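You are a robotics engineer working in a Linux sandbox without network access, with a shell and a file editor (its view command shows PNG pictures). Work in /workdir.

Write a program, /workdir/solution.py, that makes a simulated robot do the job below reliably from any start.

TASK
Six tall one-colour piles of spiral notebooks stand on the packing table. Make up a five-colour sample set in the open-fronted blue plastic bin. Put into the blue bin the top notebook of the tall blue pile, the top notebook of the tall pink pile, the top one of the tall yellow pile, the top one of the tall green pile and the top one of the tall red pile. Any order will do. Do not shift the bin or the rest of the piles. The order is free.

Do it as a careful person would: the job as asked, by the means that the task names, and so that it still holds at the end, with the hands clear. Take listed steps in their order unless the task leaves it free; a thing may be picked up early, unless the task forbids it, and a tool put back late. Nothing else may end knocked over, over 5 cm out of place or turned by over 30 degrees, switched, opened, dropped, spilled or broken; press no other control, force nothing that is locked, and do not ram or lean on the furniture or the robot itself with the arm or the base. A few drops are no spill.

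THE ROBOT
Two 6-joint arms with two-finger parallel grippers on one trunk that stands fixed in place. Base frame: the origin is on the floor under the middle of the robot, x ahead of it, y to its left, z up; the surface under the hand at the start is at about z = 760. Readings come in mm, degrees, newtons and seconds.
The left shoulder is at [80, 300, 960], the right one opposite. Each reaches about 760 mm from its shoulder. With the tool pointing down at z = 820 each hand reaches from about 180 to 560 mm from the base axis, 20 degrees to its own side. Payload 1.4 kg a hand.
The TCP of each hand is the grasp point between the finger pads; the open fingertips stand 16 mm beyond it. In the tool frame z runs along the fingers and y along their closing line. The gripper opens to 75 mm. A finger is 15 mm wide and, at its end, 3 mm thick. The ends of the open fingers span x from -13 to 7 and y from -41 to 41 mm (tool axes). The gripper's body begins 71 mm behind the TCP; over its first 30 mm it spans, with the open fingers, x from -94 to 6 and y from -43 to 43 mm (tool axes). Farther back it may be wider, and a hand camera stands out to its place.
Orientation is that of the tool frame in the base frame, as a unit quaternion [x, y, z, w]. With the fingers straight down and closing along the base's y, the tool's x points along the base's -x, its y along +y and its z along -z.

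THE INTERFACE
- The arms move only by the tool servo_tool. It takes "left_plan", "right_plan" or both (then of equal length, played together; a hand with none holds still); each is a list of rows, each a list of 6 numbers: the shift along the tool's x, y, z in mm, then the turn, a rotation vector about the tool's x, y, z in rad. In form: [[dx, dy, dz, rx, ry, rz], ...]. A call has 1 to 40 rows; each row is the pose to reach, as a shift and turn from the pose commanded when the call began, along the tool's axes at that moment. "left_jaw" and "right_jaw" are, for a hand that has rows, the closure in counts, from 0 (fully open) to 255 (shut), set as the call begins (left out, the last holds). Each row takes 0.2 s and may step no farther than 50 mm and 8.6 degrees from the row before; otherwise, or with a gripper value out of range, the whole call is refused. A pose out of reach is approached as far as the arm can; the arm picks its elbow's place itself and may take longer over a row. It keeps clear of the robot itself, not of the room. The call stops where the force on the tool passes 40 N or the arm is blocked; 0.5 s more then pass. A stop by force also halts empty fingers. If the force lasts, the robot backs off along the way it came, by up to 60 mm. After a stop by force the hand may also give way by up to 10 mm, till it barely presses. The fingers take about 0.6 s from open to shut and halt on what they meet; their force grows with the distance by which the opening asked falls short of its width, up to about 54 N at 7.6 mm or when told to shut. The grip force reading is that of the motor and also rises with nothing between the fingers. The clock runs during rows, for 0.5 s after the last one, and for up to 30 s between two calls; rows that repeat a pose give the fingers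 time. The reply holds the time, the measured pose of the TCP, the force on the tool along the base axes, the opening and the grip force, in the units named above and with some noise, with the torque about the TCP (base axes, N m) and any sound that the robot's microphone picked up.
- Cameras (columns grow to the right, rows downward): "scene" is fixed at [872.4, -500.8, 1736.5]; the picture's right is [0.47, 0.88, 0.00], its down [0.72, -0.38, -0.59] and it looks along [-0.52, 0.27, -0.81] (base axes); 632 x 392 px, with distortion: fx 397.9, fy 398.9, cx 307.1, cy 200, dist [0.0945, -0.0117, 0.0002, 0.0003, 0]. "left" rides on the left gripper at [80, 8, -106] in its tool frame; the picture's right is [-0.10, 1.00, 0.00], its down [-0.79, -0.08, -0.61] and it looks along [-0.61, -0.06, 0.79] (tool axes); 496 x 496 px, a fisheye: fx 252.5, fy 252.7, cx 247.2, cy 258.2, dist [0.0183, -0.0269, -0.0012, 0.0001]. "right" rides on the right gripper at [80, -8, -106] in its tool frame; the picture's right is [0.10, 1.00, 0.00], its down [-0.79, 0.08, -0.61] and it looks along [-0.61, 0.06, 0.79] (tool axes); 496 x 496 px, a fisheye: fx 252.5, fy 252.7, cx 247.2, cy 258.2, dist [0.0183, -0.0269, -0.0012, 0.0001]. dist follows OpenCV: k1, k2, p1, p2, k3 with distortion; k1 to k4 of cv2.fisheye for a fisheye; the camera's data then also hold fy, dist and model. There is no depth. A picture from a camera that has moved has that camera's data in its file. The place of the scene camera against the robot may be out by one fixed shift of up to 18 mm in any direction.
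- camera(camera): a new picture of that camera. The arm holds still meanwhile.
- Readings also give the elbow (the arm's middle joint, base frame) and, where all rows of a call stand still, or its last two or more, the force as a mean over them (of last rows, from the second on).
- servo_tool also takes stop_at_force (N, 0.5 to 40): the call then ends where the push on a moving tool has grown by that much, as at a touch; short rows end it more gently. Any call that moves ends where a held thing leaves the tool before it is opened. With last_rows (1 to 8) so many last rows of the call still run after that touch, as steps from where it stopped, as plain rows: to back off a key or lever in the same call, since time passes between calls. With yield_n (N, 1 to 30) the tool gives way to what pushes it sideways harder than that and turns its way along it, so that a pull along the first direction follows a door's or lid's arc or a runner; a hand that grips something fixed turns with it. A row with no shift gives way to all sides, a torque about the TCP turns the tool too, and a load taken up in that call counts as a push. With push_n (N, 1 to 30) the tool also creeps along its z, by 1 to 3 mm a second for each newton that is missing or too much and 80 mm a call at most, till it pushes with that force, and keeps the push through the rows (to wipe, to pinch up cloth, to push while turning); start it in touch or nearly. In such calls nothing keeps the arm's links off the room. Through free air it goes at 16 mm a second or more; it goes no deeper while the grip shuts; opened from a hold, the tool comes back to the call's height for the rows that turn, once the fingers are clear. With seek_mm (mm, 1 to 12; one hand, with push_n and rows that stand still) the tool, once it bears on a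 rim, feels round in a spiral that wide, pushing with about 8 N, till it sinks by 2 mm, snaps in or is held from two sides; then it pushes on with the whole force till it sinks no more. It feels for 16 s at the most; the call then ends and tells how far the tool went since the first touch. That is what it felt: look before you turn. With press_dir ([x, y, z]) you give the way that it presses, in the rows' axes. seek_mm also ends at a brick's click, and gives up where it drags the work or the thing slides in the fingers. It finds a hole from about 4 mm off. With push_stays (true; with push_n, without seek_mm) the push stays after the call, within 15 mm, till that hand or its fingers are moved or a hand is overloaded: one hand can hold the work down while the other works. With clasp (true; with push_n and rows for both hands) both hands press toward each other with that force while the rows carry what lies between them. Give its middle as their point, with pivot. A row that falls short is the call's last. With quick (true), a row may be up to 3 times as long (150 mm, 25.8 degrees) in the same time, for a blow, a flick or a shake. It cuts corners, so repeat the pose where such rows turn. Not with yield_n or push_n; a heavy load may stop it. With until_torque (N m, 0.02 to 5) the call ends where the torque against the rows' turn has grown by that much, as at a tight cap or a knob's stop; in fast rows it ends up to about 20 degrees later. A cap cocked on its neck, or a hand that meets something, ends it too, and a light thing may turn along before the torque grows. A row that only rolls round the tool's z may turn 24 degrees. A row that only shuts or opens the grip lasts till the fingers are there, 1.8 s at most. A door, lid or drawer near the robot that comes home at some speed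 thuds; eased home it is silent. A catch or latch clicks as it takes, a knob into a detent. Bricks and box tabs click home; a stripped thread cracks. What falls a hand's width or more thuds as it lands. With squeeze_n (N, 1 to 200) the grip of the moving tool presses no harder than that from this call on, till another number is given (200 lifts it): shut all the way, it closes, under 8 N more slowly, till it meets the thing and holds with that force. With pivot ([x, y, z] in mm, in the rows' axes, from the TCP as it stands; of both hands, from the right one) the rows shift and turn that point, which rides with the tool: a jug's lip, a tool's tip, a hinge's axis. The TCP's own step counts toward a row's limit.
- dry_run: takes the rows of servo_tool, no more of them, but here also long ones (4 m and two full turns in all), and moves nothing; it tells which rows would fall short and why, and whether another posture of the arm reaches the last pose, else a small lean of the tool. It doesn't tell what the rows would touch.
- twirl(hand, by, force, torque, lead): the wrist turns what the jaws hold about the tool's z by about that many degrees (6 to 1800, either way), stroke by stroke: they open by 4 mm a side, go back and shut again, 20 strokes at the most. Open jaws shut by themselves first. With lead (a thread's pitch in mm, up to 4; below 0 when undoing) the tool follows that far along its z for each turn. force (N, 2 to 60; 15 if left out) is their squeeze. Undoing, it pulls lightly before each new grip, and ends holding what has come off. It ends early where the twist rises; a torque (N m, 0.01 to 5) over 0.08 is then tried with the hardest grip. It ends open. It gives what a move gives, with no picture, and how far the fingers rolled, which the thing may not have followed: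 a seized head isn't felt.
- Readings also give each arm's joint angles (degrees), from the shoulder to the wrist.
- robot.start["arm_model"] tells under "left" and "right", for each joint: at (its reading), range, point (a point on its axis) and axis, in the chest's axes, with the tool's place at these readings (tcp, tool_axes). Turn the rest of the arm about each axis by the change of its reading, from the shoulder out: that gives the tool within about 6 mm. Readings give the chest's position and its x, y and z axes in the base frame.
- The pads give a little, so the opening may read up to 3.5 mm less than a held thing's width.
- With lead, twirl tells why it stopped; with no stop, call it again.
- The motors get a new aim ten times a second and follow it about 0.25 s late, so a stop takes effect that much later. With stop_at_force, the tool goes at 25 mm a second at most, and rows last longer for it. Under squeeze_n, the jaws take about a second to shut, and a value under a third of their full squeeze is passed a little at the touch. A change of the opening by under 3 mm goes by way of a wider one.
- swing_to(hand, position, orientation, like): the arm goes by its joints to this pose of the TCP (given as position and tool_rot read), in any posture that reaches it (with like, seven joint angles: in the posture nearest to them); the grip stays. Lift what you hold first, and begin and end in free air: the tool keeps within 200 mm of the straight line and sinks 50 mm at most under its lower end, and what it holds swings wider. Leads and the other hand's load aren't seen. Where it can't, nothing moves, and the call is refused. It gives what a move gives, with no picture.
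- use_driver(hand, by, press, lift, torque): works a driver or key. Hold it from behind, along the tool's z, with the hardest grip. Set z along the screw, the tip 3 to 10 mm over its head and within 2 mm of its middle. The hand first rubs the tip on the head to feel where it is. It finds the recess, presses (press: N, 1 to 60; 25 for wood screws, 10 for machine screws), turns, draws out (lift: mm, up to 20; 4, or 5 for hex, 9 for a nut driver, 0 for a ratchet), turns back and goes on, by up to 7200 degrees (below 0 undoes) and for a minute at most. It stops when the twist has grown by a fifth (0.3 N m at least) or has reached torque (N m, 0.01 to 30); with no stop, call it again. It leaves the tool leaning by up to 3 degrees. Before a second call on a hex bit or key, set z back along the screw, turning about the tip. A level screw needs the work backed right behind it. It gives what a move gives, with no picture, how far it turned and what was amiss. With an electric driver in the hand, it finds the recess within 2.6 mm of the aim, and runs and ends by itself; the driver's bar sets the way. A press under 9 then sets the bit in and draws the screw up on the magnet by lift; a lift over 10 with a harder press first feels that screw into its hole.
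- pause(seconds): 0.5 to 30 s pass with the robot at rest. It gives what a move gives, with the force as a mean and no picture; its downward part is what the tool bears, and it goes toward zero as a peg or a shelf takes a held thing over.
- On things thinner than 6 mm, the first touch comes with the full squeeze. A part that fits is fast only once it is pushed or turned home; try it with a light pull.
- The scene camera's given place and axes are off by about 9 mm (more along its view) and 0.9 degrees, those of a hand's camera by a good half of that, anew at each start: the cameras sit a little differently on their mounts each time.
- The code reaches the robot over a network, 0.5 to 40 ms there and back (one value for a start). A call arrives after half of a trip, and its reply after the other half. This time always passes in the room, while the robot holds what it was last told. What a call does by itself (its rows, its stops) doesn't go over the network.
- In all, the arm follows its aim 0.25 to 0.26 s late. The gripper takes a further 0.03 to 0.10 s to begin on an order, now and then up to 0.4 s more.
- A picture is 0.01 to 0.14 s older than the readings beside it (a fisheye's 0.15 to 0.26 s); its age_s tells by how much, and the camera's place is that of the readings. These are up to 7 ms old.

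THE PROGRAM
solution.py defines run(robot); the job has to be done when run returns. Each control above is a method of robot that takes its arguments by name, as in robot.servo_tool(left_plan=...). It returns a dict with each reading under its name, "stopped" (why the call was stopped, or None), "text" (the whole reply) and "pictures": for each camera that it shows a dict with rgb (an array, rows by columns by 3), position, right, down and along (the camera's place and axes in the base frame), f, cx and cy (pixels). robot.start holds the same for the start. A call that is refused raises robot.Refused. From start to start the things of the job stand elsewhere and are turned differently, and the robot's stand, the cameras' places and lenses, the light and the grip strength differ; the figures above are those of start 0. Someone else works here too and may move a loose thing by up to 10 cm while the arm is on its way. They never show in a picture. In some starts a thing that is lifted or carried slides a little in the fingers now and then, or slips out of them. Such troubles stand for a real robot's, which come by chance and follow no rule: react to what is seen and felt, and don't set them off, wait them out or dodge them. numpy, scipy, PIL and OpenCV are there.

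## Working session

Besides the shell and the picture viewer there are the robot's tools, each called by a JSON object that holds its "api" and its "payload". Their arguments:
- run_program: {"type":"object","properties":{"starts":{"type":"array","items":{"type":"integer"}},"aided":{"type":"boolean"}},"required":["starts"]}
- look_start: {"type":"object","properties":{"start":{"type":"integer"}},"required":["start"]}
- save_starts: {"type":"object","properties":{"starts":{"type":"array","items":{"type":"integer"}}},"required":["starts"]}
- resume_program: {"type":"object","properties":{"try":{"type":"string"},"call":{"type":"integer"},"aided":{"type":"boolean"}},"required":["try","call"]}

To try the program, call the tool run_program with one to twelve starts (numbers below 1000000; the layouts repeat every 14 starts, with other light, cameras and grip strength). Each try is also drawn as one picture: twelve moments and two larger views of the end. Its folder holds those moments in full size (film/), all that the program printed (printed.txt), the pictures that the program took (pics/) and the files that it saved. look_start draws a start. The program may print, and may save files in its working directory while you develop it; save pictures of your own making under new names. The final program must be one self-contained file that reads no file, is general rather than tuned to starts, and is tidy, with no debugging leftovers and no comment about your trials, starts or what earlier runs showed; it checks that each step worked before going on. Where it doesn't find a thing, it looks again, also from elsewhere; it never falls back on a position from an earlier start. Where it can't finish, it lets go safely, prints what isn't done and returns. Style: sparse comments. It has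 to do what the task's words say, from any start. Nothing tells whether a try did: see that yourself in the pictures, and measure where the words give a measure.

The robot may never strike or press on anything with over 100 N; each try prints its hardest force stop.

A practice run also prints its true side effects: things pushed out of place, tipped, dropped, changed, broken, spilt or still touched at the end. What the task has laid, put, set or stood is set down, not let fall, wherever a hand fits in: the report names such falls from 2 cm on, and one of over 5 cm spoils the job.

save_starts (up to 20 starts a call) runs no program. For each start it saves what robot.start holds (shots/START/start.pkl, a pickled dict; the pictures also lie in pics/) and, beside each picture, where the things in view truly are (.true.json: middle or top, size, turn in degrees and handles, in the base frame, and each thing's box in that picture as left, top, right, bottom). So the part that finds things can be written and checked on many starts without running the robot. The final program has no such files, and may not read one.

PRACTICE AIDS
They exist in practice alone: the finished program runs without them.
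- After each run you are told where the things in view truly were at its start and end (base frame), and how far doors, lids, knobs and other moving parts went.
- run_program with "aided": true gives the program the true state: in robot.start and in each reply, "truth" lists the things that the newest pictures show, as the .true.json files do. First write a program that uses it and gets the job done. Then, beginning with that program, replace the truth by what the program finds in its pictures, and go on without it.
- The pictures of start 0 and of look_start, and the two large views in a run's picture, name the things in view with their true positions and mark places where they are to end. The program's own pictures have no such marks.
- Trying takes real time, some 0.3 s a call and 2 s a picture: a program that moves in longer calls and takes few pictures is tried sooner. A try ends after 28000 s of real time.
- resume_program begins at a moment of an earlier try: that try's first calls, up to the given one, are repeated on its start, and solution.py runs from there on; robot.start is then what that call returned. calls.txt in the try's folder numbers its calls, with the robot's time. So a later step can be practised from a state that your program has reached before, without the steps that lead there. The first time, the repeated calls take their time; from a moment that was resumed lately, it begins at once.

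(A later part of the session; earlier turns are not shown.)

```bash
cd /workdir/runs; grep -n "yellow" -A9 049_start10/notes.txt | cut -c1-150 | grep -v "true\|way" | head -60; echo; grep -n "^choose\|SETBACK\|^bin\|find_bin\|DROPPED\|bias\|^above\|true bin\|^survey" 049_start7/notes.txt | cut -c1-170 | head -64
```

```text
3:survey 0.90 ['blue', 'pink', 'yellow', 'green', 'red']
4-choose right (-1, 25, 0) 4.77
6-bin 0.88 [32.8 16.8  6.9  1.6 -1.1  1. ]
7-   bias [-0.1  1.5 -0.1 -2.8 -0.8  0.7] [ 0.   0.   0.7  0.2  0.1 -0. ]
8-choose right (-1, 25, 0) 4.77
9-above blue right (-1, 25, 0) 0.76 [  4.5 -13.4  -4.6  -1.   -1.    2.6]
10-   bias [ 0.3  1.8 -0.5 -2.8 -0.6  1.3] [ 4.6 -9.5 -3.6 -0.5 -1.1  2.7] [ 427.6 -523.1  908.4]
11-sight 0.81 [-1.9 -0.5 -0.6  0.1  0.3  0.6]
12-before [ 2.   1.8 -1.6 -0.5  0.5 -0.7]
--
65:above yellow right (-1, 25, 0) 0.71 [ -4.5  -7.6 -17.5   2.8  -1.2  -7.2]
66-   bias [-0.1  1.6 -0.7 -2.4 -1.2  0.8] [ -4.6  -6.9 -17.4   2.6  -1.2  -7. ] [ 582.9 -366.8  894.6]
67-WEAK 0.69 [-3.5 -1.2  0.2  0.2 -0.2  1. ]
68-sight 0.72 [-2.6 -0.3 -0.5  0.5  0.   1.3]
69-before [ 1.1 -0.3 -0.9  0.1 -0.   0.2]
70-WEAK 0.55 [-2.3 -3.6  3.3 -1.6 -1.2 -1.8]
71-sight 0.68 [  5.4   7.6 -12.    0.9   8.1   1.6]
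72-edge [-0.6  0.2  0.4 -0.2  0.1 -0. ]
73-WEAK 0.70 [-1.5 -2.1  6.4 -0.  -6.  -1. ]
74-sight 0.74 [-3.4 -4.4  9.2 -0.8 -7.6 -1.8]
--
79:SETBACK yellow the notebook shows in a new place each time
80-choose right (-1, 25, 0) 3.77
81-above green right (-1, 25, 0) 0.71 [ 2.2 17.1  0.7 -4.5 -3.2  2.7]
82-   bias [-0.3  1.5 -0.6 -2.5 -1.3  0.9] [ 3.5 16.1  0.8 -4.3 -3.1  2.5] [ 667.7 -279.1  912.8]
83-sight 0.81 [-0.1 -3.7 -0.9  0.8  1.6  0.2]
84-before [-1.5 -1.5 -1.7 -0.2  0.2  0.2]
85-sight 0.79 [-0.3  0.9  0.5  0.1  0.3  0.3]
86-edge [-0.4 -1.2  0.4 -0.4 -0.2 -0.3]
87-sight 0.78 [-3.   1.7 -0.9 -0.4  0.2  0.3]
88-under [-3.   1.3 -0.7] [-0.6 -1.2 -0.2 -0.2 -0.2  0.2]
--
137:above yellow right (-1, 35, 0) 0.73 [ 1.8 -0.6  0.8  1.7 -2.  -0.4]
138-   bias [-0.3  2.1 -1.3 -2.2 -1.3  0.9] [ 1.8 -0.8  0.6  1.5 -1.9 -0.3] [ 583.6 -368.7  895.2]
139-WEAK 0.60 [-2.4 -0.4 -1.7  0.1  0.9  0.5]
140-sight 0.60 [-2.4 -0.4 -1.7  0.1  0.9  0.5]
141:SETBACK yellow lost sight of the notebook
142-choose right (-1, 25, 0) 3.13
143-above green right (-1, 25, 0) 0.74 [ 21.7   2.3 -12.8  -1.3  -1.3   2. ]
144-   bias [-0.2  1.9 -1.1 -2.2 -1.2  1.1] [ 20.8   2.8 -11.9  -1.2  -1.4   2. ] [ 683.9 -292.6  900.9]
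145-sight 0.79 [-0.4 -3.6 -0.9  0.3  0.3 -0.4]
146-before [ 0.6  1.  -0.3  0.3  0.3 -0.4]
147-sight 0.79 [ 0.1  0.9 -0.6  0.   0.2  0.1]
148-edge [-0.7  0.6 -0.1 -0.3 -0.3 -0.3]
149-again 21.77 -11.98
150-SETBACK green the notebook is no longer on its pile
--
152:above yellow right (-1, 35, 0) 0.73 [-1.6  0.5  0.6  2.  -0.7  0.7]
153-   bias [-0.2  2.  -1.1 -2.2 -1.3  1. ] [-1.4  0.3  0.5  1.9 -0.6  0.7] [ 582.8 -367.5  895.7]
154-WEAK 0.68 [-1.5 -0.7 -1.4 -0.1 -0.7 -0.3]
155-sight 0.68 [-1.5 -0.7 -1.4 -0.1 -0.7 -0.3]
156-before [-0.  -0.5 -2.2 -0.4 -0.1 -0.3]
157-WEAK 0.67 [ 1.   0.9  0.2  0.1 -0.1 -0.2]
158-sight 0.69 [ 1.5  1.7 -0.7  0.3  0.4  0.1]
159-edge [-0.7 -1.2  0.9 -0.  -0.1  0.2]
160-WEAK 0.58 [-0.7 -1.1  0.2 -0.3 -1.9 -1.9]
161-sight 0.58 [-0.7 -1.1  0.2 -0.3 -1.9 -1.9]
162:SETBACK yellow lost sight of the notebook
163-fallen -1 0.83 (array([ 597.2, -197.2,  759.6]), -21, 5)
165-touch ('right', 1, array([ 0.6,  0.4, -0.7]), array([-32.9, 175.4,   0. ,   0. ,   0. ,   0. ]))

1:  true bin ([457.0, 362.0, 822.0], 100.0)
3:survey 0.86 ['blue', 'pink', 'yellow', 'green', 'red']
4:choose left (1, 25, 0) 3.77
6:bin 0.90 [-12.8  -0.5  10.7  -1.8   3.2  -1.1]
7:   bias [ 0.6  0.8  0.6  0.9  1.  -0.6] [ 0.   0.  -0.1 -0.7  0.8  0. ]
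8:choose left (1, 25, 0) 3.77
9:above blue left (1, 25, 0) 0.76 [-10.8 -30.9   3.1  -1.5  -3.3   1.9]
10:   bias [2.2 0.8 0.6 1.5 1.8 0.5] [ -4.1 -14.    0.2  -0.5  -2.7   2.4] [710.9 -14.5 912.2]
21:bin 0.94 [ 4.4 -8.9  2.4 -0.3 -0.1  0. ]
22:   bias [2.1 0.9 0.7 1.2 2.  0.3] [ 0.   0.   1.3 -0.1 -0.  -0. ]
26:bin 0.92 [ 3.5 -0.6 -2.5  0.1 -0.1  0.4]
27:   bias [2.1 1.  0.6 1.2 2.  0.4] [ 0.   0.  -0.9  0.  -0.   0. ]
33:bin 0.89 [-2.9  1.7 -0.1 -0.   0.1 -0.1]
34:   bias [2.2 0.9 0.6 1.3 2.  0.4] [ 0.   0.  -0.1 -0.   0.   0. ]
36:choose left (1, 25, 0) 3.40
37:above pink left (1, 25, 0) 0.84 [ 3.4 -0.2 -2.1 -2.  -2.   1.3]
38:   bias [2.2 0.8 0.7 1.4 2.1 0.8] [ 3.1  0.2 -2.4 -1.7 -1.9  1.1] [716.5  85.7 909.6]
49:bin 0.93 [-2.2 -3.4  2.6 -0.  -0.   0.2]
50:   bias [2.2 1.  0.6 1.3 2.2 0.8] [ 0.   0.   2.1  0.  -0.   0. ]
54:bin 0.95 [ 4.7  1.2 -5.9  0.   0.1 -0.6]
55:   bias [2.2 0.8 0.7 1.4 2.2 0.7] [ 0.   0.  -3.1  0.   0.  -0. ]
61:bin 0.84 [-1.9  2.1 -1.3  0.  -0.3 -0.1]
62:   bias [2.2 0.7 0.7 1.4 2.2 0.8] [ 0.   0.  -1.1 -0.  -0.2 -0. ]
64:choose left (1, 25, 0) 2.77
65:above yellow left (1, 25, 0) 0.81 [-5.7 -1.1 -9.9  1.6 -2.8  1.6]
66:   bias [2.2 0.8 0.7 1.4 2.2 0.7] [-5.5 -1.2 -9.7  1.5 -2.8  1.6] [708.5 201.9 902.3]
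77:bin 0.85 [-1.  -2.6  1.2 -0.2 -0.4  0.6]
78:   bias [2.2 0.8 0.7 1.4 2.2 0.7] [ 0.   0.   1.  -0.2 -0.3 -0. ]
82:bin 0.89 [ 3.2  0.5 -4.   0.2 -0.  -0.5]
83:   bias [2.2 0.7 0.7 1.4 2.2 0.7] [ 0.   0.  -2.6  0.  -0.3  0. ]
89:bin 0.83 [-2.2  2.4 -1.1  0.1 -0.3 -0. ]
90:   bias [2.3 0.6 0.8 1.4 2.2 0.7] [ 0.   0.  -0.9  0.1 -0.3  0. ]
92:choose left (1, 25, 0) 6.25
93:above green left (1, 25, 0) 0.74 [-4.6 17.4 11.5 -3.1 -3.5  1.5]
94:   bias [2.1 0.8 0.6 1.6 2.2 0.8] [-4.2 15.9 10.9 -3.  -3.4  1.4] [704.3 322.8 922.9]
104:DROPPED green 5 0.00
105:SETBACK green practice drop
107:bin 0.80 [-0.1 -2.1 -0.4 -0.1 -0.4  0. ]
108:   bias [2.1 0.8 0.6 1.5 2.2 0.8] [ 0.   0.  -0.3 -0.1 -0.4 -0. ]
111:bin 0.80 [-0.7  1.5 -0.5 -0.1 -0.5 -0.2]
112:   bias [2.1 0.7 0.6 1.5 2.2 0.8] [ 0.   0.  -0.5 -0.1 -0.4 -0. ]
115:bin 0.79 [-36.9  -0.9  21.7  -1.5   0.2  -1.3]
116:   bias [2.1 1.2 0.  1.7 2.2 0.7] [ 0.   0.  20.5 -1.4  0.   0. ]
118:SETBACK green the notebook does not show in the bin
119:choose left (1, 25, 0) 7.76
120:above red left (1, 25, 0) 0.79 [-26.9   5.5 -35.4  -1.9   2.8  -1.5]
121:   bias [ 2.1  1.2 -0.   1.7  2.3  0.8] [-26.2   5.4 -34.7  -1.8   2.6  -1.6] [683.1 433.3 877.3]
123:find_bin 0.76
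124:SETBACK red no arm reaches both the notebook and the bin
125:choose left (1, 25, 0) 2.63
126:above green left (1, 25, 0) 0.77 [ 24.2  -2.8 -11.6  -0.5  -2.6   3.9]
127:   bias [2.1 1.  0.2 1.6 2.3 0.9] [ 23.5  -2.6 -11.5  -0.4  -2.6   3.8] [727.9 320.8 911.4]
133:SETBACK green the notebook is no longer on its pile
135:find_bin 0.81
136:SETBACK red no arm reaches both the notebook and the bin
137:find_bin 0.00
138:find_bin 0.00
140:find_bin 0.85
141:SETBACK red no arm reaches both the notebook and the bin
149:   bias [2.1 1.  0.2 1.6 2.3 0.9] [ -9.1  -7.8   0.6  18.6 -10.6  14.2] [ 613.3  392.1  843.8   92.   -51.1 -112. ]
153:SETBACK green lost sight of the fallen notebook
179:   bias [2.1 1.  0.2 1.6 2.3 0.9] [ -8.8  -7.3   2.   18.3 -11.3  13.8] [ 613.9  392.   842.6   91.2  -50.3 -112.8]
183:SETBACK green lost sight of the fallen notebook
209:   bias [2.1 1.  0.2 1.6 2.3 0.9] [ -8.6  -8.7   0.2  17.6 -11.8  13.8] [ 612.8  392.3  843.8   90.8  -51.7 -112.8]
```

```bash
cd /workdir/dev && wc -l *.py | tail -5; wc -l kin.py cam.py see.py plan.py fall.py arm.py job.py; cat build.sh; cat job.py
```

```text
    33 x4.py
    31 x5.py
    40 xbase.py
    18 xr.py
 10756 total
  132 kin.py
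   69 cam.py
  448 see.py
  207 plan.py
  164 fall.py
  159 arm.py
  674 job.py
 1853 total
cd /workdir/dev
if [ "$1" = final ]; then cat kin.py cam.py see.py plan.py fall.py arm.py job.py | python3 strip.py > ../solution.py
else cat kin.py cam.py see.py plan.py fall.py arm.py job.py dbg.py > ../solution.py; fi


PILE_TOP = 912.0
TRIES, LIFTS, NIP_TRIES = 3, 4, 6


def side_by_side(A, B):
    x, y, _ = apply(inv(A), B[:3, 3])
    return 70 < abs(y) < 560 and abs(x) < 25 + 0.12 * abs(y) and gap(levelled(A), levelled(B))[1] < 21


def find_piles(view):
    """The top notebook of each pile in a wide view; those that stand in one row count more."""
    found = {c: notebook_places(view, c, shift(550, 0, PILE_TOP), 700, range(-90, 91, 10), 3) for c in HUES}

    def merit(colour, score, T):
        beside = [max([s for s, other in found[c] if side_by_side(T, other)], default=0) for c in HUES if c != colour]
        return score + 0.3 * sum(beside)

    best = {c: max([(merit(c, s, T), T) for s, T in found[c]], key=lambda f: f[0], default=(0, None)) for c in HUES}
    return {c: T for c, (score, T) in best.items() if score > 1.0}


def notebook_near(view, colour, guess, radius):
    """The best fit within this radius, from one start after another until a fit is beyond doubt."""
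    def starts():
        headings, readings = heading_of(guess) + np.array([-10, 0, 10]), (view, view.in_glare())
        for rise, seen in product((0, -10, 10, -20, 20, -32, 32), readings):
            for _, T in notebook_places(seen, colour, shift(*guess[:3, 3] + rise * UP), radius, headings, 1):
                yield seen, T
        for x, y, seen in product((0, -18, 18), (0, -18, 18), readings):
            yield seen, guess @ shift(x, y)

    best = guess, 0.0
    for seen, start in starts():
        T, score = fit_notebook(seen, colour, start, [30, 30, 30, 5, 5, 10])
        if score < 0.35 or cover_colour(view, T) != colour:
            continue
        T, score = fit_notebook(seen, colour, T, [30, 30, 30, 5, 5, 10], scales=(1.4, 1.1, 0.8))
        score -= 0.02 * max(0, gap(T, levelled(T))[1] - 7) + 0.01 * max(0, abs(T[2, 3] - PILE_TOP) - 35)
        best = max(best, (T, score), key=lambda fit: fit[1])
        if best[1] > 0.72:
            break
    return best


def standing(T, height=BENCH):
    return pose(turn(UP, heading_of(T)), [T[0, 3], T[1, 3], height])


def fallen_notebook(view, colour, planes, boxes):
    """The best fit of a notebook that rests on the table outside the boxes: its pose, its face and the score."""
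    def possible(T, doubt):
        return abs(face_corners(T)[:, 2].min() - LYING) < doubt and clearance(np.r_[T[:3, 3], 0][None], boxes) > 0

    best = None, 1, 0.0
    for seen, (plane, radius) in product((view, view.in_glare()), planes):
        starts = [(match, T, face) for face in (1, -1)
                  for match, T in notebook_places(seen, colour, plane, radius, range(0, 360, 12), 8, face)
                  if possible(T, 60)]
        for _, T, face in sorted(starts, key=lambda start: -start[0])[:4]:
            T, score = fit_notebook(seen, colour, T, [30, 30, 30, 8, 8, 10], face=face)
            if score > 0.35 and cover_colour(view, T) == colour:
                T, score = fit_notebook(seen, colour, T, [30, 30, 30, 8, 8, 10], (1.4, 1.1, 0.8), face)
                best = max(best, (T, face, score * possible(T, 50)), key=lambda fit: fit[2])
            if best[2] > 0.75:
                return best
    return best


def bin_near(view, guess, radius, spread):
    """The bin within this radius; it counts as unmoved unless another place fits clearly better."""
    steps = np.arange(-radius, radius + 1, 45)
    T, score = best_bin(view, [guess @ shift(x, y) for x in steps for y in steps], spread)
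    if radius and T is not None:
        T, score = best_bin(view, [standing(T) @ spin(UP, deg) for deg in (-12, 0, 12)], spread)
    unmoved = best_bin(view, [guess], [3, 3, 2, 0.5, 0.5, 1], rough=())
    return unmoved if unmoved[1] > max(0.6, score - 0.08) else (T, score)


def wide_spread(view):
    return [60, 60, 15, 3, 3, 40] if view.fisheye else [60, 60, 10, 1, 1, 40]


def bin_anywhere(view, books):
    """The best bin in a wide view; blue things out of reach, among the piles or half out of sight don't count."""
    def possible(point, spare):
        within = np.hypot(point[0] - 80, abs(point[1]) - 300) < 720 + spare
        return within and (not books or clearance(np.r_[point, 70][None], pile_boxes(books.values())) > -spare)

    def in_sight(T):
        return sample(view.free, view.project(apply(T, bin_walls()))).mean() > 0.5

    fits = [best_bin(view, [pose(turn(UP, heading), spot) for heading in range(0, 360, 30)], wide_spread(view))
            for spot in blue_spots(view) if possible(spot, 80)]
    return max([(T, score) for T, score in fits if score and possible(T[:3, 3], 0) and in_sight(T)],
               key=lambda fit: fit[1], default=(None, 0.0))


@contextmanager
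def reported(what):
    try:
        yield
    except (Setback, np.linalg.LinAlgError, cv2.error) as setback:
        print(f"{what}: {setback}")
        note("SETBACK", what, setback)


class Job:
    def __init__(self, robot):
        self.robot = robot
        self.arms = [Arm(robot, "left"), Arm(robot, "right")]
        self.active = None
        self.bin, self.backward, self.hover, self.stack = None, np.zeros(3), None, []
        self.books, self.from_afar, self.tried = {}, set(), {colour: [] for colour in HUES}
        self.waiting, self.done = list(HUES), []
        self.lifted_from = {}
        self.lookouts = cycle(product(self.arms, (15, -20, -55)))

    def scene(self):
        return View(self.robot.camera(camera="scene")["pictures"]["scene"])

    def boxes(self):
        return pile_boxes(self.books.values()) + [CHEST]

    def travel(self, arm, goal):
        if self.active is not arm:
            self.park()
        self.active = arm
        arm.travel(goal, self.boxes() + [TABLES] + ([] if self.bin is None else [bin_block(self.bin, 20)]))

    def park(self):
        if self.active:
            self.travel(self.active, self.active.rest)
        self.active = None

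    def views(self, hands_only):
        """Pictures from one place after another; the hands go on from where their last search ended."""
        if not hands_only:
            self.park()
            yield self.scene()
        for arm, yaw in islice(self.lookouts, 6):
            if arm.load is None:
                self.travel(arm, arm.lookout(yaw))
                yield arm.look()

    def survey(self):
        for arm in self.arms:
            self.active = arm
            arm.way_out = [shift(0, 0, 90) @ arm.now]
            self.park()
        view = self.scene()
        self.books = find_piles(view)
        self.from_afar = set(self.books)
        T, score = self.search_bin(view)
        note("survey", score, list(self.books))
        if score > 0.55:
            self.bin = standing(T)

    def right_way_round(self, view, T, score, spread):
        """The bin's ends look alike from some places, so every picture has its say on which is the back."""
        if T is None:
            return T, score
        turned, rival = best_bin(view, [T @ spin(UP, 180) @ shift(x) for x in (-25, 25)], spread)
        if max(score, rival) > 0.5:
            self.backward += (score - rival) * T[:3, 0]
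        note("   way", score, rival, float(self.backward @ T[:3, 0]))
        return (T, score) if self.backward @ T[:3, 0] >= 0 else (turned, rival)

    def search_bin(self, view):
        return self.right_way_round(view, *bin_anywhere(view, self.books), wide_spread(view))

    def find_bin(self, hands_only=False):
        for view in self.views(hands_only):
            T, score = self.search_bin(view)
            note("find_bin", score)
            if score > 0.55:
                self.bin = standing(T)
                return view
        raise Setback("the bin is nowhere to be seen")

    def find_pile(self, colour):
        for view in self.views(hands_only=False):
            found = find_piles(view)
            note("find_pile", list(found))
            if colour in found and (colour not in self.books or gap(found[colour], self.books[colour])[0] > 40):
                self.books = found | self.books | {colour: found[colour]}
                return
        raise Setback("its pile is nowhere to be seen")

    def see_bin(self, arm, guess, radius):
        view = arm.look()
        spread = [10, 10, 3, 0.6, 0.6, 4] if arm.sightings else [30, 30, 12, 3, 3, 10]
        T, score = self.right_way_round(view, *bin_near(view, guess, radius, spread), spread)
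        note("bin", score, offset(guess, T) if T is not None else None)
        if score < 0.5:
            T, score = self.search_bin(view)
            note("anywhere", score)
        if score < 0.5:
            self.find_bin(hands_only=not arm.sightings)
            raise Setback("the bin was not where it had seemed to be")
        far, angle = gap(T, guess)
        same = angle < 12 and far < (40 if arm.sightings else 80)
        T = arm.learn(T, self.bin if same else standing(T), np.array([20, 20, 4, 2, 2, 4]))
        view.T = arm.now @ arm.camera.mount
        self.bin = standing(T)
        note("   bias", arm.kin.bias, offset(self.bin, T))
        return T, view

    def choose(self, colour):
        """The arm, grasp and placing that suit both this notebook and the bin best."""
        boxes, places = self.boxes(), {}
        best, least = None, np.inf
        for (base, grasp), arm in product(GRASPS, self.arms):
            base += 1.5 * (self.active not in (None, arm))
            base += sum(1.5 * (a is arm) + 2.5 * (g.side == grasp.side) + (g == grasp) for a, g in self.tried[colour])
            if base >= least or arm.holds():
                continue
            cost = base + pick_cost(arm.kin, self.books[colour], grasp, boxes + [bin_block(self.bin, 20)])
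            key = arm, grasp.side, grasp.skew
            if cost < least and key not in places:
                places[key] = best_place(arm.kin, self.bin, self.stack, hold(grasp), boxes, least - base)
            if cost < least and places[key][0] and cost + places[key][2] < least:
                best, least = (arm, grasp, places[key][1]), cost + places[key][2]
        if best is None:
            found = find_piles(self.find_bin(hands_only=True))
            self.books |= {c: found[c] for c in self.from_afar & found.keys()}
            raise Setback("no arm reaches both the notebook and the bin")
        note("choose", best[0].side, best[1], least)
        return best

    def approach(self, colour):
        """Brings a hand above the notebook and finds it there."""
        if self.bin is None:
            self.find_bin()
        if colour not in self.books:
            self.find_pile(colour)
        for _ in range(5):
            guess = self.books[colour]
            arm, grasp, placing = self.choose(colour)
            self.hover = placing.hover
            if not arm.sightings:
                self.travel(arm, shift(0, 0, 20) @ self.hover)
                self.see_bin(arm, self.bin, 90)
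                continue
            self.travel(arm, pick_poses(guess, grasp).above)
            view = arm.look()
            book, score = notebook_near(view, colour, guess, 60)
            if score < 0.62:
                book, score = notebook_near(view, colour, guess, 160)
            note("above", colour, arm.side, grasp, score, offset(guess, book))
            if score < 0.62:
                self.tried[colour].append((arm, grasp))
                if len(self.tried[colour]) % 2 == 0:
                    self.find_pile(colour)
                continue
            if gap(guess, book)[0] < 70:
                book = arm.learn(book, guess, np.array([20, 20, 12, 3, 3, 5]))
                view.T = arm.now @ arm.camera.mount
            note("   bias", arm.kin.bias, offset(guess, book), book[:3, 3])
            self.update_piles(view, colour, book)
            if gap(guess, book)[0] < 50 and pick_cost(arm.kin, book, grasp, [bin_block(self.bin, 10)]) < 7:
                return arm, grasp, book
        raise Setback("no steady view of the notebook")

    def update_piles(self, view, colour, book):
        error = shift(*(book - self.books[colour])[:2, 3])
        if colour in self.from_afar and np.linalg.norm(error[:3, 3]) < 60:
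            for other in self.from_afar:
                self.books[other] = error @ self.books[other]
        self.from_afar.discard(colour)
        self.books[colour] = levelled(book)
        for other in HUES.keys() - self.books.keys():
            T, score = notebook_near(view, other, levelled(book), 250)
            note("other", other, score, T[:3, 3])
            if score > 0.55 and side_by_side(book, T):
                self.books[other] = levelled(T)

    def sight(self, arm, colour, book):
        view = arm.look()
        seen, score = fit_notebook(view, colour, book, [10, 10, 10, 3, 3, 4])
        if score < 0.74:
            note("WEAK", score, offset(book, seen))
            seen, score = max((seen, score), notebook_near(view, colour, book, 45), key=lambda fit: fit[1])
        note("sight", score, offset(book, seen))
        if score < 0.65:
            raise Setback("lost sight of the notebook")
        return seen

    def one_layer_down(self, colour, book):
        """Whether this is the notebook that lay under one that has been lifted and lost."""
        if colour not in self.lifted_from:
            return False
        arm, joints, relative = self.lifted_from[colour]
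        ahead, _, above = apply(inv(levelled(arm.kin.forward(joints) @ relative)), book[:3, 3])
        note("again", ahead, above)
        return above < -LAYER / 2 and ahead > 0

    def pinch(self, colour):
        """Creeps up on the notebook, looking again at each stop, and shuts the fingers on its near end."""
        arm, grasp, book = self.approach(colour)
        self.tried[colour].append((arm, grasp))
        for stage, within, steady in (("before", 4, 14), ("edge", 2, 7)):
            for _ in range(3):
                poses = pick_poses(book, grasp)
                arm.way_out = [shift(*-8 * book[:3, 0]) @ poses.before, poses.above]
                arm.settle(getattr(poses, stage), within, step=5 * within)
                book, before = self.sight(arm, colour, book), book
                note(stage, offset(getattr(poses, stage), arm.now))
                if gap(book, before)[0] < steady:
                    break
            else:
                raise Setback("the notebook shows in a new place each time")
        if self.one_layer_down(colour, book):
            self.waiting.remove(colour)
            raise Setback("the notebook is no longer on its pile")
        sighting = arm, arm.joints, inv(arm.now) @ book
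        for _ in range(2):
< truncated lines 336-369 >
...ook keeps slipping out of the fingers")

    def put_back(self, arm):
        """Returns the notebook to its pile, as straight as the arm's reach allows."""
        for share in (1, 0.5, 0):
            poses = Pick(*[swivelled(arm.kin.forward(q), share * arm.swivel) for q in arm.way_in])
            if min(map(arm.kin.margin, poses)) > 2:
                break
        self.travel(arm, poses.away)
        arm.settle(poses.lifted, 4)
        arm.settle(poses.shut, 3, step=8)
        arm.grip(0)
        arm.pinched, arm.way_out = None, [poses.under, poses.before, poses.above]

    def placing(self, arm, bin_, favoured=None):
        lean, poses, _ = best_place(arm.kin, bin_, self.stack, arm.load, self.boxes(), favoured=favoured)
        if poses is None:
            raise Setback("this hand does not get into the bin")
        note(lean, len(poses.lay))
        return lean, poses

    def laying(self, arm, bin_, grip):
        return best_lay(arm.kin, bin_, self.stack, grip, self.boxes())

    def line_up(self, arm):
        """Carries the notebook over the bin, till neither the bin nor the grip as seen calls for another place."""
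        bin_ = self.bin
        lean, poses = self.placing(arm, bin_)
        for radius in (90, 0, 0, 0):
            self.travel(arm, poses.hover)
            bin_, view = self.see_bin(arm, bin_, radius)
            arm.swivel = arm.swivel_in(view)
            lean, poses = self.placing(arm, bin_, lean)
            far, angle = gap(arm.now, poses.hover)
            if far < 45 and angle < 12:
                return bin_, lean, poses
        raise Setback("no steady view of the bin and the notebook")

    def place(self, arm):
        """Stands the notebook in the bin, loosens the grip and lets the notebook down on the lower finger."""
        bin_, lean, poses = self.line_up(arm)
        arm.settle(poses.hover, 6)
        self.hover, arm.way_out = poses.hover, [poses.hover]
        arm.settle(poses.low, 5)
        close, view = self.see_bin(arm, bin_, 0)
        if max(gap(close, bin_)) > 25:
            raise Setback("the bin has moved")
        # From here the wall may hide the notebook's tip, which reads as a swivel the other way.
        if arm.swivel_in(view) > arm.swivel + 12:
            raise Setback("the notebook has turned in the fingers")
        poses = place_poses(arm.kin, close, self.stack, arm.load, lean, self.boxes())[0] or poses
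        arm.way_out.insert(0, poses.low)
        arm.settle(shift(0, 0, 16) @ poses.down, 3, step=10)
        arm.glide(shift(0, 0, 6) @ poses.down, step=4)
        lag, sag = arm.lag, arm.sag
        with reported("setting down"):
            arm.glide(poses.deepest, step=3)
        note("deepest", (arm.now - poses.down)[:3, 3], poses.lying[2, 3] + 750)
        held(arm, "down")
        arm.sag = sag
        arm.glide(poses.loose, step=4, lag=lag, jaw=200)
        arm.pinched, arm.way_out = None, poses.out
        self.stack.append(shift(15 * lean.way) @ poses.lying)
        arm.grip(0, 3)
        if poses.lay:
            arm.glide(*poses.lay, step=8)
            note("laid", offset(poses.lay[-1], arm.now))

    def lies_in_bin(self, arm, colour):
        for rise in (0, 40, 80):
            with reported("looking into the bin"):
                if gap(arm.now, shift(0, 0, rise) @ self.hover)[0] > 25:
                    self.travel(arm, shift(0, 0, rise) @ self.hover)
                bin_, view = self.see_bin(arm, self.bin, 45)
                note("area", area_in_bin(view, colour, bin_))
                if area_in_bin(view, colour, bin_) > 25:
                    return True
        return False

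    def transfer(self, colour):
        arm = self.lift(colour)
        placed = len(self.stack)
        for _ in range(TRIES):
            with reported(colour):
                self.place(arm)
            if not arm.holds():
                break
        else:
            return self.put_back(arm)
        if len(self.stack) > placed:
            self.waiting.remove(colour)
        arm.withdraw()
        if not self.lies_in_bin(arm, colour):
            raise Setback("the notebook does not show in the bin")
        self.done.append(colour)
        if colour in self.waiting:
            self.waiting.remove(colour)
            self.stack.append(shift(0, 0, BIN_FLOOR + LAYER * (len(self.stack) + 1)))

    def work(self):
        tries = dict.fromkeys(HUES, 0)
        while any(tries[colour] < TRIES for colour in self.waiting):
            colour = min(self.waiting, key=lambda c: (tries[c], c not in self.books))
            tries[colour] += 1
            with reported(colour):
                self.transfer(colour)
        for colour in reversed(self.lifted_from):
            if colour not in self.done:
                with reported(colour):
                    Rescue(self, colour).carry_out()

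    def finish(self):
        for arm in self.arms:
            if arm.holds():
                with reported("putting back"):
                    self.put_back(arm)
        with reported("parking"):
            self.park()
        missing = [colour for colour in HUES if colour not in self.done]
        print("Not seen in the bin: " + ", ".join(missing) if missing else "All five notebooks lie in the bin.")


class Rescue:
    """Gets a fallen notebook flat and into reach, picks it up by its coil and lays it into the bin."""

    def __init__(self, job, colour):
        self.job, self.colour = job, colour
        self.book, self.face, self.doubts = None, 1, 0
        self.lay_costs, self.tried = {}, []
        arms = sorted(job.arms, key=lambda arm: arm is not job.lifted_from[colour][0])
        piles = sorted(job.books.values(), key=lambda T: gap(T, job.books[colour]))
        steep = [view_down(arms, apply(standing(T), (-130, 0, 0)), self.boxes()) for T in piles]
        wide = [(arm, arm.lookout(yaw)) for arm, yaw in product(arms, (-20, 15, -55))]
        self.lookouts = cycle(filter(None, steep[:1] + wide + steep[1:]))

    def boxes(self):
        """A pile that has given up its overhanging notebook leaves a little more room."""
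        piles = [T @ shift(12 * (colour in self.job.done)) for colour, T in self.job.books.items()]
        return pile_boxes(piles) + [CHEST, bin_block(self.job.bin, 0)]

    def spot(self, view, plane, radius):
        """Looks for the notebook on this plane, else leaning on the piles."""
        job = self.job
        slopes = [(standing(job.books[self.colour]) @ shift(x, 0, z) @ spin(LEFT, -deg), 220)
                  for x, z, deg in ((-71, 58, 68), (-86, 49, 52))]
        behind = [(T, np.array([-30, -900, -300]), np.array([900, 900, 0])) for T in job.books.values()]
        book, self.face, score = fallen_notebook(view, self.colour, [(plane, radius)] + slopes,
                                                 behind + [bin_block(job.bin, 0)])
        note("fallen", self.face, score, book is not None and (book[:3, 3], round(heading_of(book)), round(tilt(book))))
        self.book = book if score > 0.65 else None
        return self.book is not None

    def search(self):
        for arm, tool in islice(self.lookouts, 11):
            self.job.travel(arm, tool)
            if self.spot(arm.look(), shift(450, 0, LYING), 700):
                self.book = standing(self.book, LYING) if tilt(self.book) < LEANING else self.book
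                return
        raise Setback("the notebook is nowhere to be seen on the table")

    def best_nip(self, book, needed):
        best, least = None, np.inf
        for key in product(self.job.arms, range(len(NIPS))):
            arm, grip = key[0], NIPS[key[1]]
            if self.lay_costs.get(key, 0) >= least:
                continue
            space = slack(arm.kin, standing_off(book, grip), NIP_OPENING, self.boxes())
            if space < needed:
                continue
            if key not in self.lay_costs:
                self.lay_costs[key] = self.job.laying(arm, self.job.bin, grip)[1]
            cost = self.lay_costs[key] + 0.4 * max(0, 25 - space) + 2 * sum(g is grip for g in self.tried)
            if cost < least:
                best, least = Touch(arm, grip, NIP_OPENING, None), cost
        return best

    def next_touch(self):
        arms, piles, boxes = self.job.arms, list(self.job.books.values()), self.boxes()
        if tilt(self.book) > LEANING:
            return best_tug(arms, self.book, boxes)
        flat = standing(self.book, LYING)

        def swing(book):
            return best_swing(arms, book, piles[0], boxes)

        def slide(suits):
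            return best_slide(arms, flat, filter(suits, floor_poses(flat, piles, boxes)), boxes)

        return self.best_nip(self.book, 7) or slide(lambda T: self.best_nip(T, 18)) or swing(flat) or slide(swing)

    def confirmed(self, touch):
        """Finds the notebook from where the touch begins; tells whether it lies as it had seemed to."""
        job, arm, guess = self.job, touch.arm, self.book
        if not arm.sightings:
            job.travel(arm, arm.lookout(-55))
            job.see_bin(arm, job.bin, 90)
            return False
        job.travel(arm, standing_off(guess, touch.hand)[-1])
        if not self.spot(arm.look(), guess, 200):
            raise Setback("lost sight of the fallen notebook")
        if tilt(self.book) < 7:
            self.book = arm.learn(self.book, standing(self.book, LYING), np.array([40, 40, 4, 3, 3, 20]))
        note("   bias", arm.kin.bias, offset(guess, self.book), offset(np.eye(4), self.book))
        far, angle = gap(guess, self.book)
        # The two hands' cameras never quite agree, so each further look is judged more leniently.
        self.doubts = 0 if far < 18 + 8 * self.doubts and angle < 10 else self.doubts + 1
        return self.doubts == 0

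    def close_in(self, touch):
        """Brings the hand to 10 mm from where it is to touch the notebook, looking on the way."""
        arm, hand, opening, _ = touch
        arm.grip(jaw_for(max(opening, NIP_OPENING)), 3)
        arm.way_out = standing_off(self.book, hand)[-1:]
        for distance in (80, 35):
            arm.settle(*standing_off(self.book, hand, [distance]), 4)
            book, score = fit_notebook(arm.look(), self.colour, self.book, [10, 10, 10, 3, 3, 4], face=self.face)
            note("close", score, offset(self.book, book))
            if score < 0.5 or max(gap(book, self.book)) > 20:
                raise Setback("lost sight of the fallen notebook")
            self.book = book
        arm.glide(*standing_off(self.book, hand, [14]), step=10, jaw=jaw_for(opening))
        arm.settle(*standing_off(self.book, hand, [10]), 1, step=5)

    def rub(self, arm, tools):
        """Presses down from the first of these poses and follows the others as much lower."""
        arm.settle(tools[0], 1.5, step=5)
        lag, sag = arm.lag, arm.sag
        sunk = arm.bear_down(arm.borne + 5, 34)
        arm.sag = sag
        note("pressed", sunk, arm.borne, (arm.now - tools[0])[:3, 3])
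        with reported("sliding"):
            arm.glide(*[shift(0, 0, -sunk) @ T for T in tools], step=10, lag=lag)
        note("rubbed", arm.borne, (arm.now - tools[-1])[:3, 3])
        arm.sag, arm.way_out = sag, [shift(0, 0, rise) @ arm.now for rise in (30, 70)]

    def nip(self, arm, grip):
        """Closes in stages, with the outer finger kept on the table; a hard squeeze would pop the coil out."""
        on_coil = self.book @ grip
        self.tried.append(grip)
        sag, force, leeway = arm.sag, arm.borne + 8, 46
        for opening in (18, 14, 0):
            leeway -= arm.bear_down(force, leeway)
            note("   ", leeway, force, arm.borne, (inv(self.book) @ arm.now - grip)[:3, 3])
            arm.grip(jaw_for(opening), 3 if opening else 6, squeeze_n=12)
        arm.sag = sag
        arm.glide(shift(0, 0, 12) @ on_coil, step=8)
        note("gap", arm.opening)
        if not arm.holds():
            raise Setback("the fingers missed the coil")
        arm.way_in = list(map(arm.kin.inverse, standing_off(self.book, grip, (135, 90, 45, 45, 25, 80, 135))))
        arm.pinched, arm.swivel, self.book = grip, 0, None
        arm.withdraw()
        held(arm, "nipped")

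    def pick_up(self):
        for _ in range(14):
            if self.book is None:
                self.search()
            touch = self.next_touch()
            note("touch", touch and (touch.arm.side, touch.opening, touch.hand[:3, 2], touch.goal is not None and offset(self.book, touch.goal)))
            if touch is None:
                self.book = None
                raise Setback("no hand gets at the fallen notebook")
            if not self.confirmed(touch):
                continue
            self.close_in(touch)
            if touch.opening == NIP_OPENING:
                self.nip(touch.arm, touch.hand)
                return touch.arm
            if touch.goal is None:
                self.rub(touch.arm, [T @ self.book @ touch.hand for T in toppling(self.book)])
            else:
                self.rub(touch.arm, [shift(0, 0, 10) @ dragged(self.book, touch.goal, touch.hand, s) for s in (0, 1)])
            self.book = touch.goal
        raise Setback("the fallen notebook does not come into reach")

    def lay(self, arm):
        job, bin_ = self.job, self.job.bin
        for looks in range(4):
            poses, _ = job.laying(arm, bin_, arm.load)
            if poses is None:
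                raise Setback("this hand does not get into the bin")
            job.hover = poses.hover
            far, angle = gap(arm.now, poses.hover)
            note("lay", len(poses.arc), far, angle)
            if looks and far < 60 and angle < 14:
                break
            job.travel(arm, max(shift(0, 0, 45) @ poses.hover, poses.hover, key=lambda T: min(arm.kin.margin(T), 3)))
            bin_, _ = job.see_bin(arm, bin_, 0 if looks else 90)
        else:
            raise Setback("no steady view of the bin")
        arm.settle(poses.hover, 6)
        arm.way_out = [poses.hover]
        held(arm, "hover")
        arm.settle(shift(0, 0, 10) @ poses.arc[0], 3, step=12)
        arm.glide(*poses.arc[1:], step=6)
        held(arm, "laid")
        arm.grip(jaw_for(30))
        arm.pinched, arm.way_out = None, poses.arc[::-1] + [poses.hover]
        job.stack.append(poses.lying)

    def carry_out(self):
        self.search()
        for _ in range(NIP_TRIES):
            with reported(self.colour):
                arm = self.pick_up()
                for _ in range(TRIES):
                    if arm.holds():
                        with reported(self.colour):
                            self.lay(arm)
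                if arm.holds():
                    return self.job.put_back(arm)
                arm.withdraw()
                if self.job.lies_in_bin(arm, self.colour):
                    return self.job.done.append(self.colour)


def run(robot):
    job = Job(robot)
    with reported("surveying"):
        job.survey()
    job.work()
    job.finish()
```

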